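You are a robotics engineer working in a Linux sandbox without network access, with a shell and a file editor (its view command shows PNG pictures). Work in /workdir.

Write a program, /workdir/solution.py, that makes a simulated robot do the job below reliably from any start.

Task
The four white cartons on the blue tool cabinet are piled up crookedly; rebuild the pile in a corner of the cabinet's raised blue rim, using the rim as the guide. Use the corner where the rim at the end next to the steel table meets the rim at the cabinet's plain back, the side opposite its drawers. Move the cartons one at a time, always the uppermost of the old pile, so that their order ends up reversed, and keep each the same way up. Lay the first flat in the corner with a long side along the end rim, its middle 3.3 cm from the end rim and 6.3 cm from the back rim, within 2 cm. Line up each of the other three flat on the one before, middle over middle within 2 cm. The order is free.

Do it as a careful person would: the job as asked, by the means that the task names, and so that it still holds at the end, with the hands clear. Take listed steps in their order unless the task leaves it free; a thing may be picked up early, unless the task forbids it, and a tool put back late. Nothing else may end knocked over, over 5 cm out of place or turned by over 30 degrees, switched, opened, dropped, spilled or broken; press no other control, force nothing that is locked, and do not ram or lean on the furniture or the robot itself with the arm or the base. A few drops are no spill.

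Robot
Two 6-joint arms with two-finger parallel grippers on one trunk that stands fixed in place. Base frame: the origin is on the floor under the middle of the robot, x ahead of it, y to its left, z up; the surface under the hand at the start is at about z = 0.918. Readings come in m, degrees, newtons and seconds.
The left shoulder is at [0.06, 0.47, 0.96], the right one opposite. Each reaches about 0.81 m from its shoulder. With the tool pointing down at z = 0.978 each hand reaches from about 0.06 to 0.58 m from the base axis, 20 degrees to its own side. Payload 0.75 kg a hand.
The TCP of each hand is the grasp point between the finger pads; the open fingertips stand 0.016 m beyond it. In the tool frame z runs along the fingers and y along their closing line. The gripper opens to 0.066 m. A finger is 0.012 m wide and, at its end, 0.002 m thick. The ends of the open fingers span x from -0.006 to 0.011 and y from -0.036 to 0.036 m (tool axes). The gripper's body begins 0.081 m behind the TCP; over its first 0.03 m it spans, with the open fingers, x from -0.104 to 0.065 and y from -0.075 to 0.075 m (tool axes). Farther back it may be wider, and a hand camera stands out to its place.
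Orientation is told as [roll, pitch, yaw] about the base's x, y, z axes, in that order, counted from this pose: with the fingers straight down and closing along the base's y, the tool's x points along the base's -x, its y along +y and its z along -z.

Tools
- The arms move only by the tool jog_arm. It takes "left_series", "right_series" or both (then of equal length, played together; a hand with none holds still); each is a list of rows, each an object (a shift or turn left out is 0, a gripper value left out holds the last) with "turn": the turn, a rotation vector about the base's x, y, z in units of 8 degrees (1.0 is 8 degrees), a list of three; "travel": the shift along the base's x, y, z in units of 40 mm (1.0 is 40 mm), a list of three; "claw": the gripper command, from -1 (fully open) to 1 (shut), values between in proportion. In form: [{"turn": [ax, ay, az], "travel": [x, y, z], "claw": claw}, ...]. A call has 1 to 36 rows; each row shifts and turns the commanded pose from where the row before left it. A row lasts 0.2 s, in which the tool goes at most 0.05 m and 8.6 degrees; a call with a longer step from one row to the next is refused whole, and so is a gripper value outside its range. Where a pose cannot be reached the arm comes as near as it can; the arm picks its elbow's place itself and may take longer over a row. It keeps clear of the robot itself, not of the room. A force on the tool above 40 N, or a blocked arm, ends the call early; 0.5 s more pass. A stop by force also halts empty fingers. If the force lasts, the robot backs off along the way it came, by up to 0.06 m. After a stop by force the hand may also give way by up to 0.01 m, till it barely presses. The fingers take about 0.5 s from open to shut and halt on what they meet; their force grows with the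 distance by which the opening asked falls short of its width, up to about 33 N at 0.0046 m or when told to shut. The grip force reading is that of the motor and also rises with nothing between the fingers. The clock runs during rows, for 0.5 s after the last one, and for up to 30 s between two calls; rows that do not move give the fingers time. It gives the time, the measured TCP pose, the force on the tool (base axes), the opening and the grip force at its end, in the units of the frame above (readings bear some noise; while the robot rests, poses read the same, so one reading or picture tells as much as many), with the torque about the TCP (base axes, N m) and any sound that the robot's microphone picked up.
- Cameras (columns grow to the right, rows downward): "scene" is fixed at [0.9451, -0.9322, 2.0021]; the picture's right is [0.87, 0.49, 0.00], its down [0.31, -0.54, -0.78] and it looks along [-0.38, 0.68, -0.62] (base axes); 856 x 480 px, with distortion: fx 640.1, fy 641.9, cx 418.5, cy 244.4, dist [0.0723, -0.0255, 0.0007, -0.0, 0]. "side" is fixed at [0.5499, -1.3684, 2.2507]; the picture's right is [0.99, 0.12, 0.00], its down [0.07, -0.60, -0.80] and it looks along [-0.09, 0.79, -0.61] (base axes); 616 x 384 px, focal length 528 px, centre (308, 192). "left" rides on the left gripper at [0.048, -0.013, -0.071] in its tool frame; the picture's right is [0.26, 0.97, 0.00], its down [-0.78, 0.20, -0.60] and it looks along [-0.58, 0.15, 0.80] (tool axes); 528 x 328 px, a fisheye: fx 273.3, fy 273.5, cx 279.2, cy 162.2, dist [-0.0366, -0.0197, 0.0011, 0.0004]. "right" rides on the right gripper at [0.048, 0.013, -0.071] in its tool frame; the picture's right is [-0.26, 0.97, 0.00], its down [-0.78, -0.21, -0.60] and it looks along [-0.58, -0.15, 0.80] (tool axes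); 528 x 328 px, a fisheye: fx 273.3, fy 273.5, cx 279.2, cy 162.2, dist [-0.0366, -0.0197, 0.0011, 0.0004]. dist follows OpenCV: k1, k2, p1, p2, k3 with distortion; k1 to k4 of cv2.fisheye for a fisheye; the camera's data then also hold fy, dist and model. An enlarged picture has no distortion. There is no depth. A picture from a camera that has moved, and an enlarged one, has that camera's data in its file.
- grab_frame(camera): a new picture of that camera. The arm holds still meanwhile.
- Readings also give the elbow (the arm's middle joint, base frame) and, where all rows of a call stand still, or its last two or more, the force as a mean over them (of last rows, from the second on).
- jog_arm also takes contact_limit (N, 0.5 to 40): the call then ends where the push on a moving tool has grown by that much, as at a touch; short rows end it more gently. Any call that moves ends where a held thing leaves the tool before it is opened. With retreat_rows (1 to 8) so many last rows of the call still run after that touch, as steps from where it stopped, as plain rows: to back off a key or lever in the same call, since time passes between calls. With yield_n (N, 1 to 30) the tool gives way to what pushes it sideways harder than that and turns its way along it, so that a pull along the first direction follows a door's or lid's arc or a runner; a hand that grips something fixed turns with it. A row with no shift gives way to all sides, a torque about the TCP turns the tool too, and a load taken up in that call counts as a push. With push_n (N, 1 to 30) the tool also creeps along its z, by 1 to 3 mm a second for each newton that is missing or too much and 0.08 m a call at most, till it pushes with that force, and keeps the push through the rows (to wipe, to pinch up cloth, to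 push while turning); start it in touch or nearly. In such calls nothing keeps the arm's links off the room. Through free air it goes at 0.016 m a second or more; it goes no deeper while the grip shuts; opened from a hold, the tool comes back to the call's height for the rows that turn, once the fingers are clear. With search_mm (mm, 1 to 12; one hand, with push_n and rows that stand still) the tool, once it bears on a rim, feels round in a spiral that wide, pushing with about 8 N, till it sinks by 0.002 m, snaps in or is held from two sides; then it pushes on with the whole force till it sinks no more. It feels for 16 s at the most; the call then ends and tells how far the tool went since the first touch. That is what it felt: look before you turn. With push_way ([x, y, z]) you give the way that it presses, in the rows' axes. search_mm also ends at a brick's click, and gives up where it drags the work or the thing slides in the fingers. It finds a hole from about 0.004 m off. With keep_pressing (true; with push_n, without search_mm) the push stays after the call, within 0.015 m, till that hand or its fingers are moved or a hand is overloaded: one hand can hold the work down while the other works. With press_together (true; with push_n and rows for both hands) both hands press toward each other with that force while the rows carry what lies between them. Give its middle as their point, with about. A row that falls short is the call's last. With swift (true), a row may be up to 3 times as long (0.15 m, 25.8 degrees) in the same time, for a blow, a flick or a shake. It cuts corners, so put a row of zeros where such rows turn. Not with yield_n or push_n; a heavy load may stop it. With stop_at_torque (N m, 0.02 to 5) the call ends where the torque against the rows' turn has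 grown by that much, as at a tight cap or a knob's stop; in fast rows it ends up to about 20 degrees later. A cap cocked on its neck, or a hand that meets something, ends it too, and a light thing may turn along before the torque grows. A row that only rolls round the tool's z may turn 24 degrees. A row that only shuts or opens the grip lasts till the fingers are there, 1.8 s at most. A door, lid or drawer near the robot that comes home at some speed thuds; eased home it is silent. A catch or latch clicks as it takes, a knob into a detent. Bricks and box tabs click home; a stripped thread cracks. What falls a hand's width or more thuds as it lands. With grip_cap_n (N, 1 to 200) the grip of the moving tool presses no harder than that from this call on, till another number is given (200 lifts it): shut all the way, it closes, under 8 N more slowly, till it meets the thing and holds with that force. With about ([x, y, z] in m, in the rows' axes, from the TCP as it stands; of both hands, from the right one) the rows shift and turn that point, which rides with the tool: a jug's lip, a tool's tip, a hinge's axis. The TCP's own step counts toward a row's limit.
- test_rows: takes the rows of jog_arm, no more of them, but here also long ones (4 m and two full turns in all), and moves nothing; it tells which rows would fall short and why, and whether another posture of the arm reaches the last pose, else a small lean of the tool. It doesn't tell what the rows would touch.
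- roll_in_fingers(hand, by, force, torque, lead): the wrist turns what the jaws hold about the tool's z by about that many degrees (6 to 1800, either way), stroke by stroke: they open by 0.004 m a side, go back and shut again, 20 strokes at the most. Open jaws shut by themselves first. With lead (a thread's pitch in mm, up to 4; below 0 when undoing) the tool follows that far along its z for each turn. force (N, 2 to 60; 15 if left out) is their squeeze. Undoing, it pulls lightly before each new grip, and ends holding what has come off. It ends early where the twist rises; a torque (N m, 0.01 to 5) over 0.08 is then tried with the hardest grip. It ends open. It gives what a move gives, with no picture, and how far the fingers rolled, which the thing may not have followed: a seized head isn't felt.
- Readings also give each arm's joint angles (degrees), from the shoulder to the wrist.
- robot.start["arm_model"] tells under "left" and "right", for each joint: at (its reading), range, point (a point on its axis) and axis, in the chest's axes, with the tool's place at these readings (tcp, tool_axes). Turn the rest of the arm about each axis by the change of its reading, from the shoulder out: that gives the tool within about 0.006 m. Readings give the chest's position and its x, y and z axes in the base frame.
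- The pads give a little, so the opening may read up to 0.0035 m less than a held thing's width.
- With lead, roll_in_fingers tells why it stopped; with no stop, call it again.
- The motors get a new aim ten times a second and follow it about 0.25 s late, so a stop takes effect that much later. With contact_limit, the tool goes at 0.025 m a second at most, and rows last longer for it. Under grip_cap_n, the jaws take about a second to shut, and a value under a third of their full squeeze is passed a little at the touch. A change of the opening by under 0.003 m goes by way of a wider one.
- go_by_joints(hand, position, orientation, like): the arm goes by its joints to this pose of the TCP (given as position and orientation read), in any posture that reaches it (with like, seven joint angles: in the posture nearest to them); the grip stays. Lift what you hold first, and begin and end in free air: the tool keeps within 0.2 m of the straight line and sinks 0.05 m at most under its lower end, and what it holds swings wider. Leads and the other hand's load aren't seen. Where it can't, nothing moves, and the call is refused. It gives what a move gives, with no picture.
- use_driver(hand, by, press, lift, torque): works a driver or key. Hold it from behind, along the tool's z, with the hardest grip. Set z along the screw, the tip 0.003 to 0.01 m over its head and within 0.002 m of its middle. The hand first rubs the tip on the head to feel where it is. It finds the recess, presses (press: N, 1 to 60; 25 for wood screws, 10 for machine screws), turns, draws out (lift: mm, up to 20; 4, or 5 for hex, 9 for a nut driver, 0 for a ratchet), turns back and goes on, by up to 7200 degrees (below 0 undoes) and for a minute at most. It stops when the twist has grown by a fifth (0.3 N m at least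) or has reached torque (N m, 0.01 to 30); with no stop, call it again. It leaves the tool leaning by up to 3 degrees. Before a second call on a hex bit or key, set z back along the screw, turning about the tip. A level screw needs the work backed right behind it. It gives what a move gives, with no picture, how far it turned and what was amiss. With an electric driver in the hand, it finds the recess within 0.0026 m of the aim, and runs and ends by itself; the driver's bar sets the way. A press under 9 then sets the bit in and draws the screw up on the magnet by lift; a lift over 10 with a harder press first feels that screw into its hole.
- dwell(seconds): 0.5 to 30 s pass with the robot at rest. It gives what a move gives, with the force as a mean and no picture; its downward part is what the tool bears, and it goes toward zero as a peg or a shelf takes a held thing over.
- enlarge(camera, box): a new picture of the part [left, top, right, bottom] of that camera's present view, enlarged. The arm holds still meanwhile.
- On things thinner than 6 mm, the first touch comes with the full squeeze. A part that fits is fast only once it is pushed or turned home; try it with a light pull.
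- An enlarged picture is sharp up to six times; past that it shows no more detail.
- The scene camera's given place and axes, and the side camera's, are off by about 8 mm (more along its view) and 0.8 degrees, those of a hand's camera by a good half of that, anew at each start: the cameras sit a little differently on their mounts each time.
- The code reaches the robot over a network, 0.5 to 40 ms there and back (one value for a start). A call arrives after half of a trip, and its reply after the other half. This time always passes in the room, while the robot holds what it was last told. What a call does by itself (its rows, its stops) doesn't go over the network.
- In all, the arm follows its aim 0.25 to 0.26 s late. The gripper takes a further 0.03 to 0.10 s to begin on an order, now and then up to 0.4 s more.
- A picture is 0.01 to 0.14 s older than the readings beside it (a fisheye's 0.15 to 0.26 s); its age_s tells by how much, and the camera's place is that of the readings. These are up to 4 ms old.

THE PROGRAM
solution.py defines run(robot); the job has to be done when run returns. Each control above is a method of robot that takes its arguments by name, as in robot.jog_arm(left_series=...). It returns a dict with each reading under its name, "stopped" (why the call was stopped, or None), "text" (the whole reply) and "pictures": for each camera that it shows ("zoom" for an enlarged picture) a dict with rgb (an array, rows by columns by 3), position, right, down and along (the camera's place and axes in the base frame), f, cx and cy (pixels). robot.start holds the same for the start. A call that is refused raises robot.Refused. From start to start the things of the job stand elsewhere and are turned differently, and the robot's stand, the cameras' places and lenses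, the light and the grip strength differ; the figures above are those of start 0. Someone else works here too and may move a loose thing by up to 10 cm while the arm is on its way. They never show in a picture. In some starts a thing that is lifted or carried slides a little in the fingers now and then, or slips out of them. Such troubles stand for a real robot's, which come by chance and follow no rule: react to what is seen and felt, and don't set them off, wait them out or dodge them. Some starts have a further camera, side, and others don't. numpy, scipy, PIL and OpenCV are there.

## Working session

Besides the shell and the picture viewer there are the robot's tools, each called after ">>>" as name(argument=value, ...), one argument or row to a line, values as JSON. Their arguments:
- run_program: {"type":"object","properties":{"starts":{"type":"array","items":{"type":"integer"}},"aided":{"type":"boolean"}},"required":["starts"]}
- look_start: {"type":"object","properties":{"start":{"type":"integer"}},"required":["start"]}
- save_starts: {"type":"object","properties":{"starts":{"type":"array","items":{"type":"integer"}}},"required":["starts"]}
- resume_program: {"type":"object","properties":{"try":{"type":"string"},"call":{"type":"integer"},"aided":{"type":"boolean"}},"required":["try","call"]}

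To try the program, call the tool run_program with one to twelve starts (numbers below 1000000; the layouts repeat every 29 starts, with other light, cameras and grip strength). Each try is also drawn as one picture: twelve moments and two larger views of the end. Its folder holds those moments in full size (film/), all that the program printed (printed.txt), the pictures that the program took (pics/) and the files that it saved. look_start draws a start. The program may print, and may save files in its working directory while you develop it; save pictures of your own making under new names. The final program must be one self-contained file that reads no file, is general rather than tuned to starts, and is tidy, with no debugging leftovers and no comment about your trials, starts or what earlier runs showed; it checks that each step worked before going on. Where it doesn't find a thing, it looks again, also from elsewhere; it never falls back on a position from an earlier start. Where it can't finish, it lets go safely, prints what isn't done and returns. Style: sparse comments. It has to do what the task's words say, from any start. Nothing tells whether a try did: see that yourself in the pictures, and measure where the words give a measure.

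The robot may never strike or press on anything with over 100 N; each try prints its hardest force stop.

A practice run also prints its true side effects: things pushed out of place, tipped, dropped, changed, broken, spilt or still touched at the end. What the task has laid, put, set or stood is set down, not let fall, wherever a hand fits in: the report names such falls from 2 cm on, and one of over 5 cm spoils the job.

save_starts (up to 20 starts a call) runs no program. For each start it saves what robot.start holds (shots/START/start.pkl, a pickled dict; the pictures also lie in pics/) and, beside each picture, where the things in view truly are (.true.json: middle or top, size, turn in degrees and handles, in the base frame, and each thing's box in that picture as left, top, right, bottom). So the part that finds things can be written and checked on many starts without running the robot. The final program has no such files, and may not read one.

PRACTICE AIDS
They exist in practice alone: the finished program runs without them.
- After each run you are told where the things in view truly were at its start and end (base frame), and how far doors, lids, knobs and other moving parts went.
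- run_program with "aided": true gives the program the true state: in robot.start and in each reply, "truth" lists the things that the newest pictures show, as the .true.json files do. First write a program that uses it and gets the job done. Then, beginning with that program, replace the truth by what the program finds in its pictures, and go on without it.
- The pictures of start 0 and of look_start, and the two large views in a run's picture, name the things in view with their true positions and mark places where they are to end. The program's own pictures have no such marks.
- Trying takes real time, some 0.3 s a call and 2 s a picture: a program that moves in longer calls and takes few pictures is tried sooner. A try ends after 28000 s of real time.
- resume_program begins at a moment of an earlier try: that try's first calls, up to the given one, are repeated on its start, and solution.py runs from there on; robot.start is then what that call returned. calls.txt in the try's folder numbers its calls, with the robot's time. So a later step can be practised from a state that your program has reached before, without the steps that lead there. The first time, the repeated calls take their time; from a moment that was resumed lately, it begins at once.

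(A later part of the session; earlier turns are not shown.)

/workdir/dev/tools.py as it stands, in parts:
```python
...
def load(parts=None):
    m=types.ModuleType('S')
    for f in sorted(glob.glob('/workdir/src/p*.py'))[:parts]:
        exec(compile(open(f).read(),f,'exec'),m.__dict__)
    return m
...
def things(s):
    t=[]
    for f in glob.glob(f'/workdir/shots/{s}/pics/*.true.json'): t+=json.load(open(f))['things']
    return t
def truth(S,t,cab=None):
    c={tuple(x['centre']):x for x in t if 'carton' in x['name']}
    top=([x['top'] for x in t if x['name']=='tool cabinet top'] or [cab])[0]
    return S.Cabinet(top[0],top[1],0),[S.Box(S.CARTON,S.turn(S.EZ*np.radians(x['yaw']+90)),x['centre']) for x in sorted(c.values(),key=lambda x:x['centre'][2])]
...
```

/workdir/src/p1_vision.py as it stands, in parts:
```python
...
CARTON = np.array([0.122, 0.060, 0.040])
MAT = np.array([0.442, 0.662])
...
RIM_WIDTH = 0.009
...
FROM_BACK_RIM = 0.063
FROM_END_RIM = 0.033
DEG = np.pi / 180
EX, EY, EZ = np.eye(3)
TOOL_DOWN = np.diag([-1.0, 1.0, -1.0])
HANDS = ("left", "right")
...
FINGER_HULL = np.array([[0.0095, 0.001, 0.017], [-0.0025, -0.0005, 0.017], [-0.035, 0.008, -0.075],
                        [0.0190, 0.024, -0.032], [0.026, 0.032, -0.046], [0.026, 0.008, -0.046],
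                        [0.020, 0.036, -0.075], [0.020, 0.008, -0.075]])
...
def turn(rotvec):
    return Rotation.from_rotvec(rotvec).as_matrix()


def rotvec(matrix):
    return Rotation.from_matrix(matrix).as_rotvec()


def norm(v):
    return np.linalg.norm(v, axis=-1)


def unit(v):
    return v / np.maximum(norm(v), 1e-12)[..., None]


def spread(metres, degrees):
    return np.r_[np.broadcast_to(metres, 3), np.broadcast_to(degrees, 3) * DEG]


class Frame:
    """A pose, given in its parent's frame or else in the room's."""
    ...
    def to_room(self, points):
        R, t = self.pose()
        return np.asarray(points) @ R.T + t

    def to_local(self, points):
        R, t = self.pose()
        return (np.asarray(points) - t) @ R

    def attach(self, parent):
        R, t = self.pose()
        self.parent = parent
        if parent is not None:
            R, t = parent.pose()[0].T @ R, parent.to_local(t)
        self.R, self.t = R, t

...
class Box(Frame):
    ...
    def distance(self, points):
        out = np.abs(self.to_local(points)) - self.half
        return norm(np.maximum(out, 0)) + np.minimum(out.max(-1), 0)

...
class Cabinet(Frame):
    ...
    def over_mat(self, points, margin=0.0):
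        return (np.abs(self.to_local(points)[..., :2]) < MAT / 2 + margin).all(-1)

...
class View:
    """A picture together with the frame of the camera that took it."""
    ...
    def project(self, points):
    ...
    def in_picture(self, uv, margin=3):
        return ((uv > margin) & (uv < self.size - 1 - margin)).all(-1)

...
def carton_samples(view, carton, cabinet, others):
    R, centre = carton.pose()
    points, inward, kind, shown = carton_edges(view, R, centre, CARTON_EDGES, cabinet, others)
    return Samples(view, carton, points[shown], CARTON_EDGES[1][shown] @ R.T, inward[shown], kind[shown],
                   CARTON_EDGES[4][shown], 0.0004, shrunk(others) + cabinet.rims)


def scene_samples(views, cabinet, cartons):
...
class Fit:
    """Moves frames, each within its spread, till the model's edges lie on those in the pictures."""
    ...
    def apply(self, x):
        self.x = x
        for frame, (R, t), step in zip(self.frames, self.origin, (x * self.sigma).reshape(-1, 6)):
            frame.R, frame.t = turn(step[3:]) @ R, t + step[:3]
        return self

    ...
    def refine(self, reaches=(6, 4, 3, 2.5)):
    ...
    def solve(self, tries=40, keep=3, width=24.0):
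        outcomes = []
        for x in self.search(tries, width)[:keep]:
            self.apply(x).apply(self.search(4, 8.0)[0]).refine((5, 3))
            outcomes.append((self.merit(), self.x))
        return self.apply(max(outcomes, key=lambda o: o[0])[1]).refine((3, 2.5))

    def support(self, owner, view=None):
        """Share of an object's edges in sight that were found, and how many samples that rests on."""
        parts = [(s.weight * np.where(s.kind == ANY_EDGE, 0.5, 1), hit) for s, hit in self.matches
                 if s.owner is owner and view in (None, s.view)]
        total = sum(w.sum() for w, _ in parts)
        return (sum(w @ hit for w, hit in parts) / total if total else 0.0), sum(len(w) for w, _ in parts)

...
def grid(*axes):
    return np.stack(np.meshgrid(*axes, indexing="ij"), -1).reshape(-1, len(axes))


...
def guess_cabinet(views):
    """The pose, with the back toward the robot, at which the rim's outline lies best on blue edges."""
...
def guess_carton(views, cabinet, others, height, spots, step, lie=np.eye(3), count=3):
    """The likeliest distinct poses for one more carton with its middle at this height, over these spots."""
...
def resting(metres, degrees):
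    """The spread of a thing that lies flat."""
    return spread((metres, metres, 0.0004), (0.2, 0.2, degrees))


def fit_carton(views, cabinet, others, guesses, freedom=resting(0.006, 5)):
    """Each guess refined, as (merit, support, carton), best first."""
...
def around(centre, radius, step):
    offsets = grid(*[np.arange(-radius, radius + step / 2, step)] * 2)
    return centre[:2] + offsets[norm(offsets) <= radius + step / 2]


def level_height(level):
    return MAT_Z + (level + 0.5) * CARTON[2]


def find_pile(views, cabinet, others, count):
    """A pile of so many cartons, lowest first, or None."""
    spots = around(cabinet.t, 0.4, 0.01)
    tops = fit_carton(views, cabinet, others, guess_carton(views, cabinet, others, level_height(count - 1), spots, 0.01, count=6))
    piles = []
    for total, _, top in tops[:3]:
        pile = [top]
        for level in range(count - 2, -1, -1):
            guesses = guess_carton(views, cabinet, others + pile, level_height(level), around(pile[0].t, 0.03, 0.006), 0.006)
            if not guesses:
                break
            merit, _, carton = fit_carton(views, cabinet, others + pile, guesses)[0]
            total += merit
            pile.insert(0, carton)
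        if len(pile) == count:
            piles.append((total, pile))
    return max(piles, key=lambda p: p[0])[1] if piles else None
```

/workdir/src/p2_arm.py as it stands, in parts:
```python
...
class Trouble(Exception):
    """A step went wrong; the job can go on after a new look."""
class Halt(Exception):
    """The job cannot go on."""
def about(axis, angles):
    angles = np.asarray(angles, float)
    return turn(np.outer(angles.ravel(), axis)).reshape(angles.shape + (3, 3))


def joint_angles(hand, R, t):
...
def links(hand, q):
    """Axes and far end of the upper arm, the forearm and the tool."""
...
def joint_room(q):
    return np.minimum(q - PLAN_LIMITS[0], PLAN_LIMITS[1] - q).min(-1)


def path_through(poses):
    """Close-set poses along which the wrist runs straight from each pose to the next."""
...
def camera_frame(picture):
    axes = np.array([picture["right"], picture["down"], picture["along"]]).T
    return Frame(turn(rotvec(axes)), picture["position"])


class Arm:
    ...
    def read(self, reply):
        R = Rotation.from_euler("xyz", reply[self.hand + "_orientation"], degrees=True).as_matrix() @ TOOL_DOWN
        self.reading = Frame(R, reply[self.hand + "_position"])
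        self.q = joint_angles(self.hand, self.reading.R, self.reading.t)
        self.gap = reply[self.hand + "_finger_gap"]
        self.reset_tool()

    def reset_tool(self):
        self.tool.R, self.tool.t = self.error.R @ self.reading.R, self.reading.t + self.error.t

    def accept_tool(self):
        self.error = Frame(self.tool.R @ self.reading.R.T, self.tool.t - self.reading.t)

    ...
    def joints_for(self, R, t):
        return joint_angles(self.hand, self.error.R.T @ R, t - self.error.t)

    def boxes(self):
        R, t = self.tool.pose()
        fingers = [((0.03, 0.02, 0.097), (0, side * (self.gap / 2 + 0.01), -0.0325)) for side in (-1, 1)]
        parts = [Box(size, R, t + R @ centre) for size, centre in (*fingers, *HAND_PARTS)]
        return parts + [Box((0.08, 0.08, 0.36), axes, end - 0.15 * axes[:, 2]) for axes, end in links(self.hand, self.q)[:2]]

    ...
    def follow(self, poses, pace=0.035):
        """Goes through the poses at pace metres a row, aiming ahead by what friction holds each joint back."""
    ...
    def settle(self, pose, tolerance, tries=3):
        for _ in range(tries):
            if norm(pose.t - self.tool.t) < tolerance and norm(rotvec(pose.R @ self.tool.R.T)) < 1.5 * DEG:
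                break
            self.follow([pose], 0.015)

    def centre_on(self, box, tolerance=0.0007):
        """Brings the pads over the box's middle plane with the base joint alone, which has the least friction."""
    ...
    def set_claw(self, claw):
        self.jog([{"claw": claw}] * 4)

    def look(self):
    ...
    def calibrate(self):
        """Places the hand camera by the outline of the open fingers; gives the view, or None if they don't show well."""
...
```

```bash
cd /workdir; python3 - <<'E'
p='/workdir/src/p1_vision.py'
s=open(p).read()
i=s.index('def find_pile(')
s=s[:i]+'''def find_cartons(views, cabinet, others, height, spots, step, count=3):
    return fit_carton(views, cabinet, others, guess_carton(views, cabinet, others, height, spots, step, count=count))


def find_under(views, cabinet, others, top):
    """The pile under a carton, lowest first, and its merit."""
    pile, total = [top], 0.0
    for level in reversed(range(round((top.t[2] - level_height(0)) / CARTON[2]))):
        found = find_cartons(views, cabinet, others + pile, level_height(level), around(pile[0].t, 0.024, 0.004), 0.004, 5)
        guess = (0.0, 0.0, Box(CARTON, pile[0].R, pile[0].t - EZ * CARTON[2]))
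        merit, _, carton = max([guess, *found], key=lambda f: f[0] - (norm(f[2].t[:2] - top.t[:2]) / 0.02) ** 2)
        total += merit
        pile.insert(0, carton)
    return pile, total
'''
open(p,'w').write(s)
E
cat > src/p3_scene.py <<'E'


class Scene:
    """Where the cabinet and the cartons are, kept up from the pictures."""

    def __init__(self, robot, arms):
        self.robot, self.arms = robot, arms
        self.names = [name for name in ("scene", "side") if name in robot.start["pictures"]]
        self.wide = {}
        self.cabinet = None
        self.anchored = False
        self.old, self.new, self.loose = [], [], []

    @property
    def cartons(self):
        return self.old + self.new + self.loose

    def others(self, carton):
        return [other for other in self.cartons if other is not carton]

    def obstacles(self, arm, but=None):
        """All that an arm has to keep clear of; the space over the steel table counts as taken."""
        body = Box((*(MAT + 2 * RIM_WIDTH), 1.0), t=(0, 0, -0.5), parent=self.cabinet)
        table = Box((1.0, 1.0, 1.0), t=(0.5 - MAT[0] / 2, -0.63 - MAT[1] / 2, -0.17), parent=self.cabinet)
        return [body, table, *self.cabinet.rims, *self.others(but),
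                *(box for other in self.arms if other is not arm for box in other.boxes())]

    def fixed_view(self, picture, camera):
        view = View(picture, camera)
        view.screens = [box for arm in self.arms for box in arm.boxes()]
        return view

    def wide_views(self):
        for name in self.names:
            picture = self.robot.grab_frame(camera=name)["pictures"][name]
            self.wide[name] = self.fixed_view(picture, self.wide[name].camera if name in self.wide else camera_frame(picture))
        return list(self.wide.values())

    def close_ups(self, centre, radius=0.13):
        views = []
        for name, wide in self.wide.items():
            uv, valid = wide.project(centre)
            if valid and wide.in_picture(uv):
                zoom = np.clip(wide.size[1] / 2 * norm(centre - wide.camera.t) / (radius * wide.focal[1]), 1, 6)
                size = np.ceil(wide.size / zoom)
                corner = np.clip(np.rint(uv - size / 2), 0, wide.size - size)
                box = [int(v) for v in (*corner, *(corner + size))]
                picture = self.robot.enlarge(camera=name, box=box)["pictures"]["zoom"]
                views.append(self.fixed_view(picture, Frame(parent=wide.camera)))
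        return views

    def fit(self, views, spreads):
        shaky = {view.camera: spread(0.0015, 0.05) for view in views
                 if any(view.camera.parent is wide.camera for wide in self.wide.values())}
        return Fit(lambda: scene_samples(views, self.cabinet, self.cartons), {**shaky, **spreads})

    def survey(self):
        views = self.wide_views()
        self.cabinet = guess_cabinet(views)
        fit = self.fit(views, {self.cabinet: spread((0.02, 0.02, 0), (0, 0, 2)),
                               **{view.camera: spread(0.008, 0.6) for view in views}}).solve()
        if fit.support(self.cabinet)[0] < 0.5:
            raise Trouble("the cabinet's rim was not found")
        tops = find_cartons(views, self.cabinet, [], level_height(3), around(self.cabinet.t, 0.4, 0.01), 0.01, 6)
        if not tops:
            raise Trouble("the pile was not found")
        top = tops[0][2]
        close = self.close_ups(top.t - EZ * 0.06)
        cameras = {view.camera: spread(0.004, 0.3) for view in views}
        self.old = [top]
        self.fit(views + close, {top: resting(0.004, 3), **cameras}).solve(12, 2, 12.0)
        self.old = find_under(close, self.cabinet, [], top)[0]
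        fit = self.fit(views + close, {**{carton: resting(0.003, 2) for carton in self.old}, **cameras}).refine()
        if fit.support(top)[0] < 0.5:
            raise Trouble("the pile was not found")

    def place_tool(self, arm, view):
        """The first fix of a tool by the rim. The first of all also ties the fixed cameras' room to the robot."""
        far = 0.01 if self.anchored else 0.02
        fit = self.fit([view], {arm.tool: spread((far, far, 0.005), 3.5)}).solve(120, 4, 40.0)
        share, count = fit.support(self.cabinet)
        if share < 0.5 or count < 20:
            arm.reset_tool()
            return False
        if not self.anchored:
            shift = (arm.tool.t - arm.reading.t) * [1, 1, 0]
            for frame in (arm.tool, self.cabinet, *self.cartons, *(wide.camera for wide in self.wide.values())):
                frame.t = frame.t - shift
            self.anchored = True
        arm.accept_tool()
        return True

    def confirm(self, carton):
        """Looks a resting carton up in the fixed cameras."""
        views = self.close_ups(carton.t)
        fit = self.fit(views, {carton: resting(0.006, 5)}).solve(20, 3, 20.0)
        return fit.support(carton)[0] > 0.5

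    def watch(self, arm, carton, rough=True, close_ups=False):
        """Fixes the tool and a resting carton against each other with the hand camera."""
        views = [arm.look()] + (self.close_ups(carton.t) if close_ups else [])
        if rough:
            fit = self.fit(views, {arm.tool: spread(0.007, 2.0), carton: resting(0.003, 2.5)}).solve()
        else:
            fit = self.fit(views, {arm.tool: spread(0.003, 1.0), carton: resting(0.001, 1.0)}).solve(12, 2, 12.0)
        share, count = fit.support(carton, views[0])
        if share < 0.55 or count < 12:
            fit.apply(0 * fit.x)
            raise Trouble("a carton is not where it was")
        arm.accept_tool()

    def watch_load(self, arm, close_ups=False):
        """Fixes the held carton in the tool and the tool in the room."""
        views = [arm.look()] + (self.close_ups(arm.load.pose()[1] - EZ * 0.03) if close_ups else [])
        fit = Fit(lambda: [carton_samples(views[0], arm.load, self.cabinet, self.others(arm.load))],
                  {arm.load: spread((0.005, 0.001, 0.005), (2, 5, 2))}).solve()
        share, count = fit.support(arm.load)
        if share < 0.5 or count < 10:
            fit.apply(0 * fit.x)
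            raise Trouble("the carton is not seen between the fingers")
        fit = self.fit(views, {arm.tool: spread(0.005, 1.5), arm.load: spread(0.001, 0.5)}).solve(20, 2, 20.0)
        arm.accept_tool()
E
cat > src/p4_plan.py <<'E'


GRIP_DEPTH = 0.018
ENTRY = GRIP_DEPTH + 0.012
HOVER = GRIP_DEPTH + 0.04
LIFT = 0.03
REACH = 0.59


def surface(size, centre=(0, 0, 0), step=0.02):
    points = grid(*[np.linspace(-1, 1, 2 + int(side / step)) for side in size])
    return points[np.abs(points).max(1) > 0.999] * size / 2 + centre


def hand_points():
    finger = np.array([a + s * (b - a) for a, b in itertools.combinations(FINGER_HULL, 2) for s in (0.0, 0.3, 0.6, 1.0)])
    finger = np.unique(finger + EY * OPEN_GAP / 2, axis=0)
    return np.concatenate([finger, finger * [1, -1, 1], *(surface(*part) for part in HAND_PARTS)])


HAND_POINTS = hand_points()
CARTON_POINTS = surface(CARTON)


def clearance(arm, R, t, obstacles, points=HAND_POINTS):
    """The least distance of hand and arm from the obstacles at each of a row of tool poses."""
    hand = points @ np.swapaxes(R, 1, 2) + t[:, None]
    limbs = np.stack([end - back * axes[..., 2] for axes, end in links(arm.hand, arm.joints_for(R, t))[:2]
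                      for back in np.arange(0, 0.3, 0.04)], 1)
    return np.min([np.minimum(box.distance(hand).min(1), box.distance(limbs).min(1) - 0.045) for box in obstacles], 0)


def raised(arm, pose, height):
    """The pose lifted, and drawn toward the shoulder as far as the arm's reach asks."""
    t = pose.t + EZ * height
    wrist = t - arm.error.t - WRIST * (arm.error.R.T @ pose.R)[:, 2] - SHOULDERS[arm.hand]
    excess = norm(wrist[:2]) - np.sqrt(max(REACH ** 2 - wrist[2] ** 2, 0))
    return Frame(pose.R, t - max(excess, 0) * unit(wrist * [1, 1, 0]))


def route(arm, goal, obstacles, wanted=0.03):
    """The shortest of the ways up, over and down to the goal that keeps its distance."""
    start = Frame(*arm.tool.pose())
    points = HAND_POINTS
    if arm.load is not None:
        points = np.concatenate([points, arm.tool.to_local(arm.load.to_room(CARTON_POINTS))])
    ways = [[goal]]
    for level in max(start.t[2], goal.t[2]) + np.arange(0, 0.25, 0.03):
        ways.append([raised(arm, pose, level - pose.t[2]) for pose in (start, goal)] + [goal])
    outcomes = []
    for way in ways:
        R, t = path_through([start, *way])
        room = joint_room(arm.joints_for(R, t))
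        if room.min() < min(0, room[0], room[-1]) - 2 * DEG:
            continue
        some = np.unique(np.r_[0:len(t):2, len(t) - 1])
        clear = clearance(arm, R[some], t[some], obstacles, points)
        short = min(wanted, clear[0], clear[-1]) - clear.min()
        if short < 0.003:
            return way
        outcomes.append((clear.min(), way))
    clear, way = max(outcomes, key=lambda o: o[0], default=(0, None))
    if clear < 0.012:
        raise Trouble(f"the {arm.hand} arm has no free way")
    return way


class Grips:
    """Ways to hold a flat carton across its width, in the carton's frame: tilted, off its middle, leaning."""

    def __init__(self, table):
        self.table = table
        pitch, offset, lean = table.T
        self.R = about(EY, -pitch) @ TOOL_DOWN @ about(EX, lean)
        self.t = np.outer(-offset, EX) + EZ * (CARTON[2] / 2 - GRIP_DEPTH) - self.R @ PAD
        self.away = np.outer(-np.tan(pitch / 2), EX) + EZ
        self.cost = ((pitch - 15 * DEG) / (30 * DEG)) ** 2 + (offset / 0.022) ** 2 + (lean / (4 * DEG)) ** 2

    def __getitem__(self, which):
        return Grips(self.table[np.atleast_1d(which)])

    def poses(self, R, t, height=0.0):
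        """Tool poses for carton poses by grips."""
        return R[..., None, :, :] @ self.R, (self.t + height * self.away) @ np.swapaxes(R, -1, -2) + t[..., None, :]

    def on(self, carton, height=0.0):
        R, t = self.poses(carton.R, carton.t, height)
        return Frame(R[0], t[0])

    def strain(self, arm, R, t):
        """Grows as the arm has to stretch; endless where it cannot reach."""
        q = np.stack([arm.joints_for(*self.poses(R, t, height)) for height in (0.0, HOVER)])
        stretch = np.maximum(45 * DEG - q[..., 2].min(0), 0) / (15 * DEG)
        return np.where(joint_room(q).min(0) > 0, stretch ** 2, np.inf)

    def fits(self, arm, carton, obstacles):
        R, t = (np.concatenate(column) for column in zip(*(self.poses(carton.R, carton.t, h) for h in (0.0, ENTRY, HOVER))))
        return clearance(arm, R, t, obstacles).min() > 0.01 and clearance(arm, R, t, [carton]).min() > 0


GRIPS = Grips(grid(np.arange(-20, 76, 5) * DEG, (0, 0.01, 0.02, 0.03, 0.038, 0.045), np.array([0, -5, 5]) * DEG))


def both_ways(carton):
    return [Box(CARTON, carton.R @ turn(EZ * angle), carton.t) for angle in (0, np.pi)]


def usable_grips(arm, carton, obstacles, most=60):
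    """The best grips with which the arm gets at a carton, and what each costs."""
    cost = GRIPS.cost + GRIPS.strain(arm, carton.R, carton.t)
    good = (i for i in np.argsort(cost)[:np.isfinite(cost).sum()] if GRIPS[i].fits(arm, carton, obstacles))
    chosen = np.fromiter(itertools.islice(good, most), int)
    return GRIPS[chosen], cost[chosen]


def direct_moves(scene, carton, goal):
    for arm in scene.arms:
        obstacles = scene.obstacles(arm, carton)
        for source, target in itertools.product(both_ways(carton), both_ways(goal)):
            cost = GRIPS.cost + GRIPS.strain(arm, source.R, source.t) + GRIPS.strain(arm, target.R, target.t)
            for i in np.argsort(cost)[:np.isfinite(cost).sum()]:
                if GRIPS[i].fits(arm, source, obstacles) and GRIPS[i].fits(arm, target, obstacles):
                    yield cost[i], arm, GRIPS[i], source, target
                    break


def free_spots(scene, carton):
    """Flat carton poses on the mat that keep off the rim and the other cartons."""
    table = grid(np.arange(-0.15, 0.16, 0.025), np.arange(-0.275, 0.28, 0.025), np.arange(-60, 61, 15) * DEG)
    R = scene.cabinet.R @ about(EZ, table[:, 2])
    t = scene.cabinet.to_room(np.c_[table[:, :2], np.full(len(table), CARTON[2] / 2)])
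    outline = surface(CARTON * [1, 1, 0], step=0.04) @ np.swapaxes(R, 1, 2) + t[:, None]
    free = scene.cabinet.over_mat(outline, -0.014).all(1)
    for other in scene.others(carton):
        free &= other.distance(outline).min(1) > 0.05
    return R[free], t[free], (table[free, 2] / (50 * DEG)) ** 2


def relay_moves(scene, carton, goal):
    """First halves of moves in which the carton is set down on the mat and taken anew."""
    R, t, spot_cost = free_spots(scene, carton)
    ends = []
    for thing in (carton, goal):
        ends.append([])
        for arm, pose in itertools.product(scene.arms, both_ways(thing)):
            grips, cost = usable_grips(arm, pose, scene.obstacles(arm, carton))
            if len(cost):
                ends[-1].append((arm, pose, grips, cost + grips.strain(arm, R, t)))
    for first, second in itertools.product(*ends):
        total = spot_cost + first[3].min(1) + second[3].min(1)
        for i in np.argsort(total)[:min(np.isfinite(total).sum(), 60)]:
            spot = Box(CARTON, R[i], t[i])
            chosen = [next(((cost[i, j], grips[j]) for j in np.argsort(cost[i])[:6] if np.isfinite(cost[i, j])
                            and grips[j].fits(arm, spot, scene.obstacles(arm, carton))), None)
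                      for arm, _, grips, cost in (first, second)]
            if all(chosen):
                yield spot_cost[i] + chosen[0][0] + chosen[1][0], first[0], chosen[0][1], first[1], spot
                break


def plan_move(scene, carton, goal):
    """The arm, the grip, the carton's pose as the grip sees it and where to set it down."""
    detour = 4.0 if carton in scene.old else 12.0
    moves = list(direct_moves(scene, carton, goal))
    if min((move[0] for move in moves), default=np.inf) > detour:
        moves += [(cost + detour, *rest) for cost, *rest in relay_moves(scene, carton, goal)]
    if not moves:
        raise Halt("a carton is out of reach")
    return min(moves, key=lambda move: move[0])[1:]


def parking(arm):
    return Frame(TOOL_DOWN, SHOULDERS[arm.hand] + [0.11, 0, 0.2])


def lookouts(arm, target, obstacles, pitch=None):
    """Free tool poses from which the hand camera looks toward the target, the handiest first."""
    found = []
    for bearing, radius in grid(np.arange(-80, 81, 20) * DEG, (0.2, 0.3, 0.4)):
        wrist = SHOULDERS[arm.hand] + [radius * np.cos(bearing), radius * np.sin(bearing), 0.36]
        way = target - wrist
        tilt = np.clip(np.arctan2(norm(way[:2]), -way[2] - 0.13) - 37 * DEG, 0, None) if pitch is None else pitch
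        R = turn(EZ * np.arctan2(way[1], way[0])) @ turn(-EY * tilt) @ TOOL_DOWN
        pose = Frame(R, wrist + WRIST * R[:, 2])
        if joint_room(arm.joints_for(R, pose.t)) > 0 and clearance(arm, R[None], pose.t[None], obstacles)[0] > 0.05:
            found.append((abs(norm(way[:2]) - 0.4) + radius / 2, pose))
    return [pose for _, pose in sorted(found, key=lambda f: f[0])]
E
cat > src/p5_job.py <<'E'


RIM_GAP = 0.007


def tilt_of(R):
    return np.arccos(np.clip(R[2, 2], -1, 1))


def skew_between(a, b):
    return np.arcsin(min(1.0, abs(a.R[:, 0] @ b.R[:, 1])))


class Job:
    def __init__(self, robot):
        self.arms = [Arm(robot, hand) for hand in HANDS]
        self.scene = Scene(robot, self.arms)
        self.active = None

    def goal(self):
        """Where the next carton belongs."""
        cabinet, new = self.scene.cabinet, self.scene.new
        if new:
            return Box(CARTON, new[-1].R, new[-1].t + EZ * CARTON[2])
        return Box(CARTON, cabinet.R, cabinet.to_room((FROM_BACK_RIM - MAT[0] / 2, FROM_END_RIM - MAT[1] / 2, CARTON[2] / 2)))

    def travel(self, arm, pose):
        arm.follow(route(arm, pose, self.scene.obstacles(arm, arm.load)), 0.04 if arm.load is None else 0.025)

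    def use(self, arm):
        if self.active not in (None, arm):
            self.travel(self.active, parking(self.active))
        self.active = arm

    def prepare(self, arm, target):
        """Finds how the hand camera and the tool truly sit."""
        self.use(arm)
        poses = [pose for pitch in (45, 60) for pose in lookouts(arm, target, self.scene.obstacles(arm), pitch * DEG)[:2]]
        for pose in poses:
            self.travel(arm, pose)
            view = arm.calibrate()
            if view is not None and self.scene.place_tool(arm, view):
                return
        raise Halt(f"the {arm.hand} hand's camera could not be lined up")

    def pick(self, arm, grip, carton):
        scene = self.scene
        self.travel(arm, grip.on(carton, HOVER))
        scene.watch(arm, carton)
        for _ in range(3):
            arm.follow([grip.on(carton, ENTRY)], 0.015)
            arm.settle(grip.on(carton, ENTRY), 0.005, 2)
            scene.watch(arm, carton, rough=False)
            entry = grip.on(carton, ENTRY)
            if norm(entry.t - arm.tool.t) < 0.007 and norm(rotvec(entry.R @ arm.tool.R.T)) < 2.5 * DEG:
                break
        else:
            raise Trouble("the fingers do not line up with the carton")
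        away = carton.R @ grip.away[0]
        for height in (GRIP_DEPTH - 0.005, 0.0):
            arm.centre_on(carton, 0.0007 if height else 0.0015)
            arm.follow([Frame(arm.tool.R, arm.tool.t + away * (grip.on(carton, height).t - arm.tool.t)[2])], 0.008)
        if (arm.tool.t - grip.on(carton).t)[2] > 0.007:
            raise Trouble("the fingers did not get round the carton")
        arm.centre_on(carton, 0.0015)
        arm.set_claw(1.0)
        if not CARTON[1] - 0.008 < arm.gap < CARTON[1] + 0.003:
            raise Trouble("the fingers missed the carton")
        carton.t = carton.t + carton.R[:, 1] * carton.to_local(arm.tool.to_room(PAD))[1]
        carton.attach(arm.tool)
        arm.load = carton
        for pile in (scene.old, scene.new, scene.loose):
            if carton in pile:
                pile.remove(carton)
        scene.loose.append(carton)
        arm.follow([raised(arm, arm.tool, LIFT)], 0.012)
        scene.watch_load(arm)

    def holding(self, arm, target, shift):
        """The tool pose that puts the held carton at the target's pose, shifted."""
        R = target.R @ arm.load.R.T
        return Frame(R, target.t + shift - R @ arm.load.t)

    def place(self, arm, grip, target, in_corner):
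        scene, carton = self.scene, arm.load
        aside = scene.cabinet.R @ np.array([RIM_GAP, RIM_GAP, 0]) * in_corner
        self.travel(arm, raised(arm, self.holding(arm, target, aside), LIFT))
        scene.watch_load(arm, close_ups=True)
        for _ in range(3):
            arm.follow([self.holding(arm, target, aside + EZ * 0.014)], 0.012)
            arm.settle(self.holding(arm, target, aside + EZ * 0.014), 0.004, 2)
            scene.watch_load(arm, close_ups=in_corner)
            R, t = carton.pose()
            if norm((target.t + aside - t)[:2]) < 0.004 and norm(rotvec(target.R @ R.T)) < 2.5 * DEG:
                break
        if in_corner:
            arm.follow([self.holding(arm, target, aside + EZ * 0.003)], 0.006)
            arm.follow([self.holding(arm, target, -0.4 * aside + EZ * 0.002)], 0.004)
        self.set_down(arm, target.t[2])
        self.release(arm, target.t[2])
        arm.follow([Frame(arm.tool.R, arm.tool.t + carton.R @ grip.away[0] * HOVER)], 0.012)
        scene.watch(arm, carton, close_ups=True)

    def set_down(self, arm, height):
        """Lowers the held carton till the arm stops following."""
        drop = max(arm.load.pose()[1][2] - height, 0) + 0.003
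        for _ in range(4):
            aim = Frame(arm.tool.R, arm.tool.t - EZ * drop)
            arm.follow([aim], 0.005)
            if arm.tool.t[2] - aim.t[2] > 0.002:
                break
            drop = 0.004

    def release(self, arm, height):
        carton = arm.load
        carton.attach(None)
        carton.R, carton.t[2] = turn(EZ * np.arctan2(carton.R[1, 0], carton.R[0, 0])), height
        arm.load = None
        arm.set_claw(-1.0)

    def step(self):
        """Brings the carton whose turn it is one move nearer to its place."""
        scene = self.scene
        carton = (scene.loose or scene.old)[-1]
        if not scene.confirm(carton):
            raise Trouble("a carton is not where it was")
        goal = self.goal()
        arm, grip, source, target = plan_move(scene, carton, goal)
        while arm.mount is None:
            self.prepare(arm, carton.t)
            goal = self.goal()
            arm, grip, source, target = plan_move(scene, carton, goal)
        self.use(arm)
        carton.R = source.R
        final = norm(target.t - goal.t) < 1e-6
        self.pick(arm, grip, carton)
        self.place(arm, grip, target, final and not scene.new)
        if final and norm(carton.t - goal.t) < 0.01 and skew_between(carton, goal) < 6 * DEG:
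            scene.loose.remove(carton)
            scene.new.append(carton)

    def work(self):
        for arm in self.arms:
            arm.follow([parking(arm)])
        self.scene.survey()
        for _ in range(16):
            if len(self.scene.new) == 4:
                break
            self.step()
        self.travel(self.active, parking(self.active))


def run(robot):
    Job(robot).work()
E
cat > dev/debug_tail.py <<'E'


# ---- debug wrapper (development only) ----
import pickle as _pk, time as _tm, traceback as _tb
def _f(v,s='%.1f'): return ' '.join(s%x for x in np.ravel(v))
class _Rec:
    def __init__(s,robot):
        s._r=robot; s.start=robot.start; s.Refused=robot.Refused; s.log=[('start',{},s._strip(robot.start))]; s.t=0; s.truth=None
    def _strip(s,r):
        r=dict(r); r['pictures']={k:{a:b for a,b in v.items() if a!='rgb'} for k,v in (r.get('pictures') or {}).items()}; return r
    def __getattr__(s,n):
        def call(**k):
            r=getattr(s._r,n)(**k); s.log.append((n,k,s._strip(r))); s.t=r.get('time_s',s.t)
            if r.get('truth'): s.truth=r['truth']
            if r.get('stopped') or 'sound' in r.get('text','').lower() or 'thud' in r.get('text','').lower(): _p('!!',n,r.get('stopped'),'|',r['text'][:400].replace('\n',' / '))
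            return r
        return call
_R=[None]; _MOV=[]; _ERR=[]; _FITS=[]; _V=[1]
def _p(*a): print('[%3d %5.1f]'%(len(_R[0].log)-1,_R[0].t),*a)
def _yaw(R): return np.degrees(np.arctan2(R[1,0],R[0,0]))
def _wrap(cls,name,after=None,before=None):
    old=getattr(cls,name) if not isinstance(cls,dict) else cls[name]
    def new(*a,**k):
        t0=_tm.process_time(); b=before(*a,**k) if before else None
        try: r=old(*a,**k)
        except Exception as e:
            if after: after(e,b,_tm.process_time()-t0,*a,**k)
            raise
        if after: after(r,b,_tm.process_time()-t0,*a,**k)
        return r
    if isinstance(cls,dict): cls[name]=new
    else: setattr(cls,name,new)
_wrap(Fit,'refine',lambda r,b,dt,s,*a,**k:_FITS.append(s) if (not _FITS or _FITS[-1] is not s) else None)
def _mv(r,b,dt,s,poses,pace=0):
    _MOV.append((s.hand,b,s.q.copy(),s.sense.copy(),s.aim.R,s.aim.t,s.reading.R,s.reading.t,poses[-1].t-s.tool.t,s.load is not None))
    if _V[0]>1: _p('   follow',s.hand,'to',_f(poses[-1].t*1000,'%.0f'),'miss',_f((s.tool.t-poses[-1].t)*1000),'rot',_f(rotvec(s.tool.R@poses[-1].R.T)/DEG),'sense',_f(s.sense,'%+d'),'bend %.0f'%(s.q[2]/DEG),'n',len(poses))
_wrap(Arm,'follow',_mv,lambda s,*a,**k:s.q.copy())
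def _tru(sc,c):
    T=_R[0].truth
    if not T: return ''
    T=T['things'] if isinstance(T,dict) else T
    cab=[x['top'] for x in T if x['name']=='tool cabinet top']
    if cab: _R[0].cab=np.array(cab[0])
    cs=[x for x in T if 'carton' in x['name']]
    if not cs or 'cab' not in _R[0].__dict__: return ''
    R,t=c.pose(); l=sc.cabinet.to_local(t)
    x=min(cs,key=lambda x:norm(np.array(x['centre'])-_R[0].cab-l))
    return 'vs truth '+_f((l-(np.array(x['centre'])-_R[0].cab))*1000)+' yaw %.1f tilt %.1f/%s'%((_yaw(sc.cabinet.R.T@R)-x['yaw']-90+90)%180-90,tilt_of(R)/DEG,x['tilt'])
def _sup(sc,f):
    vs=[]
    for s,_ in f.matches:
        if s.view not in vs: vs.append(s.view)
    return ' | '.join(' '.join('%d/%d'%(100*f.support(o,v)[0],f.support(o,v)[1]) for o in [sc.cabinet]+sc.cartons) for v in vs)
def _seen(name):
    def after(r,b,dt,sc,*a,**k):
        arm=[x for x in a if isinstance(x,Arm)]; c=[x for x in a if isinstance(x,Box)] or ([arm[0].load] if arm and arm[0].load is not None else sc.cartons[-1:])
        m=name+(' FAIL' if isinstance(r,Exception) or r is False else '')+' %.1fs '%dt
        if _FITS and sc.cabinet is not None: m+=_sup(sc,_FITS[-1])
        if arm:
            e=arm[0].error; m+='  err '+_f(e.t*1000)+' r '+_f(rotvec(e.R)/DEG)
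            _ERR.append((name,arm[0].hand,arm[0].q.copy(),arm[0].reading.R,e.R,e.t,arm[0].load is not None))
        if c: m+='  '+_tru(sc,c[0])
        _p(m)
        if name=='survey' and sc.cabinet is not None:
            _p('  cab',_f(sc.cabinet.t,'%.3f'),'%.1f'%_yaw(sc.cabinet.R))
            for c in sc.old: _p('  ',_f(c.t,'%.3f'),'%.1f'%_yaw(c.R),_tru(sc,c))
        if _HOOK[0]: _HOOK[0](name,sc,_FITS[:])
        del _FITS[:]
    return after
_HOOK=[None]
for _n in ('survey','place_tool','confirm','watch','watch_load','search'):
    if hasattr(Scene,_n): _wrap(Scene,_n,_seen(_n))
def _cal(r,b,dt,s):
    f=_FITS[-1]; _p('calibrate',s.hand,'%.2f/%d'%f.support(s.tool),_f(f.x*f.sigma*([1000]*3+[57.3]*3)))
_wrap(Arm,'calibrate',_cal)
def _pl(r,b,dt,sc,c,g,*a):
    if isinstance(r,Exception): return
    _p('PLAN %.1fs'%dt,r[0].hand,'grip',_f(r[1].table[0]*[57.3,1000,57.3],'%.0f'),'from',_f(r[2].t,'%.3f'),'%.0f'%_yaw(r[2].R),'to',_f(r[3].t,'%.3f'),'%.0f'%_yaw(r[3].R),'direct' if norm(r[3].t-g.t)<1e-6 else 'RELAY')
_wrap(globals(),'plan_move',_pl)
_wrap(Arm,'set_claw',lambda r,b,dt,s,c:_p('claw',c,'gap %.4f'%s.gap))
_wrap(Arm,'centre_on',lambda r,b,dt,s,*a:_p('   centred %.1f mm in %d'%(r*1000,len(_R[0].log)-b)) if _V[0]>1 and not isinstance(r,Exception) else None,lambda *a:len(_R[0].log))
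_run=run
def run(robot):
    _R[0]=_Rec(robot); _V[0]=VERBOSE
    try: _run(_R[0])
    except Exception: _p(_tb.format_exc()[-1500:])
    _p('END cpu %.0f'%_tm.process_time())
    if not getattr(robot,'replay',False):
        _pk.dump({'log':_R[0].log,'mov':_MOV,'err':_ERR},open('rec.pkl','wb'))
E
cat > build <<'E'
#!/bin/bash
cd /workdir
cat src/p*.py > solution.py
if [ -n "$1" ]; then echo "VERBOSE=$1" >> solution.py; cat dev/debug_tail.py >> solution.py; fi
python3 -m py_compile solution.py && wc -l solution.py
E
chmod +x build; ./build 2
cat > dev/t_plan.py <<'E'
from dev.tools import *
import time
S=load()
class Rb: pass
for s in range(int(sys.argv[1]),int(sys.argv[2])):
    rb=Rb(); rb.start=start(s)
    J=S.Job(rb); sc=J.scene
    sc.cabinet,sc.old=truth(S,things(s),{23:[.55,.28],38:[.55,.23]}.get(s))
    def put(a,p):
        a.reading=p; a.q=S.joint_angles(a.hand,p.R,p.t); a.reset_tool()
    for a in J.arms: put(a,S.parking(a))
    out=[];t0=time.time()
    try:
      while len(sc.new)<4:
        c=(sc.loose or sc.old)[-1]; g=J.goal()
        a,gr,src,tg=S.plan_move(sc,c,g)
        for o in J.arms:
            if o is not a: put(o,S.parking(o))
        w1=S.route(a,gr.on(src,S.HOVER),sc.obstacles(a))
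        b1=a.joints_for(gr.on(src).R,gr.on(src).t)[2]*57.3; b2=a.joints_for(gr.on(tg).R,gr.on(tg).t)[2]*57.3
        put(a,gr.on(src)); c.R=src.R; c.attach(a.tool); a.load=c; put(a,S.raised(a,a.tool,S.LIFT))
        w2=S.route(a,S.raised(a,gr.on(tg),S.LIFT),sc.obstacles(a,c))
        c.attach(None); a.load=None; c.R,c.t=tg.R,tg.t; put(a,gr.on(tg,S.HOVER))
        (sc.loose or sc.old).pop(); fin=S.norm(tg.t-g.t)<1e-6
        (sc.new if fin else sc.loose).append(c)
        out.append('%s%s(%d,%d)%s'%(a.hand[0].upper(),fmt(gr.table[0]*[57.3,1000,57.3],'%.0f').replace(' ','/'),b1,b2,';' if fin else '>'))
    except Exception as e: out.append(repr(e))
    print(s,' '.join(out),'%.1fs'%(time.time()-t0),'look',[len(S.lookouts(a,sc.cabinet.t,sc.obstacles(a),.8)) for a in J.arms])
E
./py dev/t_plan.py 0 29
```

```text
1293 solution.py
0 L20/0/0(73,47); L30/0/0(87,49); L40/0/0(104,50); L45/0/0(110,47); 0.4s look [23, 0]
1 L40/0/5(65,40); L55/0/0(70,37); L65/0/0(97,39); L60/0/5(92,39); 1.7s look [23, 0]
2 L45/10/5(68,36); L65/0/0(66,35); L70/0/0(95,35); L75/30/0(90,38); 1.8s look [23, 1]
3 Trouble('the right arm has no free way') 0.3s look [23, 4]
4 L45/10/0(62,38)> Halt('a carton is out of reach') 3.5s look [23, 5]
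5 Trouble('the right arm has no free way') 3.0s look [23, 4]
6 L40/0/5(78,40); L55/0/0(75,37); L65/0/0(106,39); L70/0/0(96,37); 2.4s look [23, 0]
7 L35/0/5(49,78); L35/0/0(46,69); L25/0/0(47,57); L30/0/0(57,54); 0.4s look [24, 1]
8 L60/0/0(76,31)> L45/38/5(39,28); L65/0/5(70,32); L75/0/5(102,32); Halt('a carton is out of reach') 11.1s look [23, 0]
9 L45/0/5(46,44); L60/0/0(43,41); L65/0/0(78,39); L60/0/5(70,39); 1.9s look [23, 0]
10 L45/38/5(49,28); L70/0/5(43,34); L75/0/5(80,32); Halt('a carton is out of reach') 8.6s look [23, 0]
11 L35/0/5(47,64); L45/0/0(45,59); L40/0/0(67,50); Halt('a carton is out of reach') 2.7s look [23, 1]
12 L35/0/5(47,78); L40/0/0(49,72); L30/0/0(53,61); L30/0/0(55,54); 0.4s look [24, 1]
13 L35/0/5(64,45); L50/0/0(68,41); L60/0/0(96,42); L60/0/5(93,45); 2.0s look [23, 0]
14 L20/0/0(75,47); L30/0/0(90,49); L40/0/0(106,50); L45/0/0(113,47); 0.4s look [23, 0]
15 L20/0/0(51,90); L20/0/0(58,85); L15/0/0(58,76); L15/0/0(64,70); 0.3s look [25, 2]
16 L45/10/5(45,46); L65/0/0(40,43); L65/0/0(75,39); L60/0/5(66,39); 2.4s look [23, 0]
17 L30/0/5(48,76); L40/0/0(51,72); L25/0/0(55,57); L5/0/5(35,62)> L30/0/0(84,54); 2.6s look [24, 1]
18 L55/10/0(34,42)> Halt('a carton is out of reach') 6.9s look [22, 0]
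19 L60/0/0(74,31)> L45/38/5(39,28); L65/0/5(68,32); L75/0/5(100,32); Halt('a carton is out of reach') 11.4s look [23, 0]
20 Trouble('the right arm has no free way') 3.2s look [23, 4]
21 L30/0/5(49,61); L35/0/0(50,53); L40/0/0(74,50); L45/0/0(76,47); 0.4s look [23, 0]
22 L30/0/5(51,61); L35/0/0(50,53); L40/0/0(75,50); L45/0/0(75,47); 0.6s look [23, 0]
23 L40/0/5(45,60); L45/0/0(43,53); L45/0/0(65,48); L50/0/0(67,45); 0.4s look [24, 2]
24 L35/0/5(74,45); L50/0/0(80,41); L60/0/0(105,42); L60/0/5(103,45); 2.1s look [23, 0]
25 L30/0/0(54,48)> L45/38/5(68,28); L65/0/5(80,32); L75/0/5(106,32); Halt('a carton is out of reach') 8.5s look [23, 0]
26 L75/20/0(34,50)> Trouble('the right arm has no free way') 2.7s look [22, 5]
27 L55/10/0(33,66)> Halt('a carton is out of reach') 4.6s look [23, 2]
28 L35/0/0(47,54)> L45/38/5(74,28); L65/0/5(69,32); L75/0/5(97,32); Halt('a carton is out of reach') 9.2s look [23, 0]
```

```bash
cd /workdir; cat > /tmp/a.py <<'E'
from dev.tools import *
S=load()
class Rb: pass
rb=Rb(); rb.start=start(4)
J=S.Job(rb); sc=J.scene
sc.cabinet,sc.old=truth(S,things(4))
def put(a,p):
    a.reading=p; a.q=S.joint_angles(a.hand,p.R,p.t); a.reset_tool()
for a in J.arms: put(a,S.parking(a))
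g=J.goal(); a=J.arms[1]; print(g.t,sc.old[-1].t)
st=S.GRIPS.strain(a,g.R,g.t); print(np.isfinite(st).sum())
gr=S.GRIPS[np.argmin(st+S.GRIPS.cost)]; print(gr.table)
R,t=gr.poses(g.R,g.t); print(a.joints_for(R,t)*57.3)
print([round(S.clearance(a,R,t,[o])[0],3) for o in sc.obstacles(a)], S.clearance(a,R,t,[g]))
E
./py /tmp/a.py
```

```text
[ 0.442 -0.168  0.91 ] [0.595 0.182 1.03 ]
357
[[0.26179939 0.         0.        ]]
[[ 42.51173485  32.23062873  76.68728614 -11.60096702  60.43120501
   47.30921557]]
[np.float64(0.019), np.float64(0.068), np.float64(0.055), np.float64(0.329), np.float64(0.01), np.float64(0.562), np.float64(0.265), np.float64(0.263), np.float64(0.236), np.float64(0.25), np.float64(0.546), np.float64(0.627), np.float64(0.536), np.float64(0.59), np.float64(0.58), np.float64(0.604)] [0.0025]
```

```bash
cd /workdir; python3 - <<'E'
p='/workdir/src/p4_plan.py'
s=open(p).read()
s=s.replace("GRIP_DEPTH = 0.018","GRIP_DEPTH = 0.017").replace("obstacles).min() > 0.01 and","obstacles).min() > 0.008 and")
s=s.replace("""    return Frame(TOOL_DOWN, SHOULDERS[arm.hand] + [0.11, 0, 0.2])""","""    shoulder = SHOULDERS[arm.hand]
    return Frame(TOOL_DOWN, shoulder + [0.07, -0.1 * np.sign(shoulder[1]), 0.2])""")
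s=s.replace("""        self.cost = ((pitch - 15 * DEG) / (30 * DEG)) ** 2 + (offset / 0.022) ** 2 + (lean / (4 * DEG)) ** 2""",
"""        self.cost = (((pitch - 15 * DEG) / (30 * DEG)) ** 2 + (np.maximum(pitch - 45 * DEG, 0) / (8 * DEG)) ** 2
                     + (offset / 0.018) ** 2 + (lean / (3 * DEG)) ** 2)""")
open(p,'w').write(s)
E
./py dev/t_plan.py 0 29; ./build 2
```

```text
0 L25/0/0(78,51); L30/0/0(87,49); L40/0/0(104,50); L45/0/0(110,47); 0.4s look [23, 0]
1 L45/0/0(68,34); L50/0/0(67,33); L55/10/0(93,33); L55/10/5(91,36); 2.9s look [23, 0]
2 L50/10/0(68,30); L55/10/0(62,29); L55/10/5(91,34); L60/20/5(89,34); 4.5s look [23, 2]
3 Trouble('the right arm has no free way') 0.3s look [23, 4]
4 L40/0/0(53,47)> L45/0/0(51,43)> Halt('a carton is out of reach') 7.7s look [23, 8]
5 Trouble('the right arm has no free way') 0.1s look [23, 4]
6 L45/0/0(78,34); L50/0/0(73,33); L55/10/0(102,33); L55/10/5(98,36); 6.2s look [23, 0]
7 L35/0/0(45,73); L35/0/0(46,69); L25/0/0(47,57); L30/0/0(57,53); 0.4s look [24, 1]
8 L50/10/5(75,28); L60/0/5(68,28); L70/0/5(100,29); Halt('a carton is out of reach') 10.4s look [23, 0]
9 L50/0/0(47,38); L50/10/0(36,35); L55/10/0(73,33); L55/10/5(69,36); 5.6s look [23, 0]
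10 R55/10/0(32,103); R40/0/0(43,93); L35/0/0(41,71)> L15/0/0(68,81)> L70/20/5(112,31); Halt('a carton is out of reach') 13.7s look [23, 0]
11 L40/0/0(48,60); L45/0/0(45,59); L40/0/0(67,50); L10/0/5(33,65)> L45/0/0(90,47); 3.2s look [23, 0]
12 L40/0/0(51,76); L40/0/0(49,72); L30/0/0(52,61); L30/0/0(55,53); 0.3s look [24, 1]
13 L45/0/0(70,42); L45/0/0(65,37); L50/0/0(89,34); L50/0/5(88,37); 2.3s look [23, 0]
14 L25/0/0(80,51); L30/0/0(90,49); L40/0/0(106,50); L45/0/0(113,47); 0.4s look [23, 0]
15 L25/0/0(58,92); L20/0/0(58,85); L15/0/0(58,76); L15/0/0(64,69); 0.4s look [25, 2]
16 L50/0/0(42,38); L50/0/5(38,43); L55/10/0(70,33); L55/10/5(66,36); 5.8s look [23, 0]
17 L35/0/0(50,73); L40/0/0(50,72); L25/0/0(55,57); L10/0/5(43,42); 2.8s look [24, 1]
18 R55/20/0(30,115); R45/0/0(45,106); L45/0/0(43,64)> Halt('a carton is out of reach') 7.6s look [22, 1]
19 L50/10/5(73,28); L60/0/5(67,28); L70/0/5(98,29); Halt('a carton is out of reach') 9.0s look [23, 0]
20 Trouble('the right arm has no free way') 0.1s look [23, 4]
21 L35/0/0(51,57); L35/0/0(50,53); L40/0/0(73,50); L45/0/0(75,47); 0.3s look [23, 0]
22 L35/0/0(53,57); L35/0/0(50,53); L40/0/0(75,50); L45/0/0(75,47); 0.5s look [23, 0]
23 L45/0/0(48,57); L45/0/0(43,53); L45/0/0(65,47); L50/0/0(66,45); 0.3s look [24, 2]
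24 L45/0/0(80,42); L45/0/0(77,37); L50/0/0(98,34); L50/0/5(98,37); 2.1s look [23, 0]
25 L30/0/0(53,48)> L50/10/5(68,28); L60/0/5(78,28); L70/0/5(104,29); Halt('a carton is out of reach') 8.1s look [23, 0]
26 L60/20/5(22,55)> Halt('a carton is out of reach') 5.9s look [22, 2]
27 L55/20/5(44,25); L65/10/5(28,26); L70/30/5(77,27); Halt('a carton is out of reach') 6.8s look [23, 0]
28 L35/0/0(47,54)> L50/10/5(73,28); L60/0/5(67,28); L70/0/5(95,29); Halt('a carton is out of reach') 8.6s look [23, 0]
1295 solution.py
```

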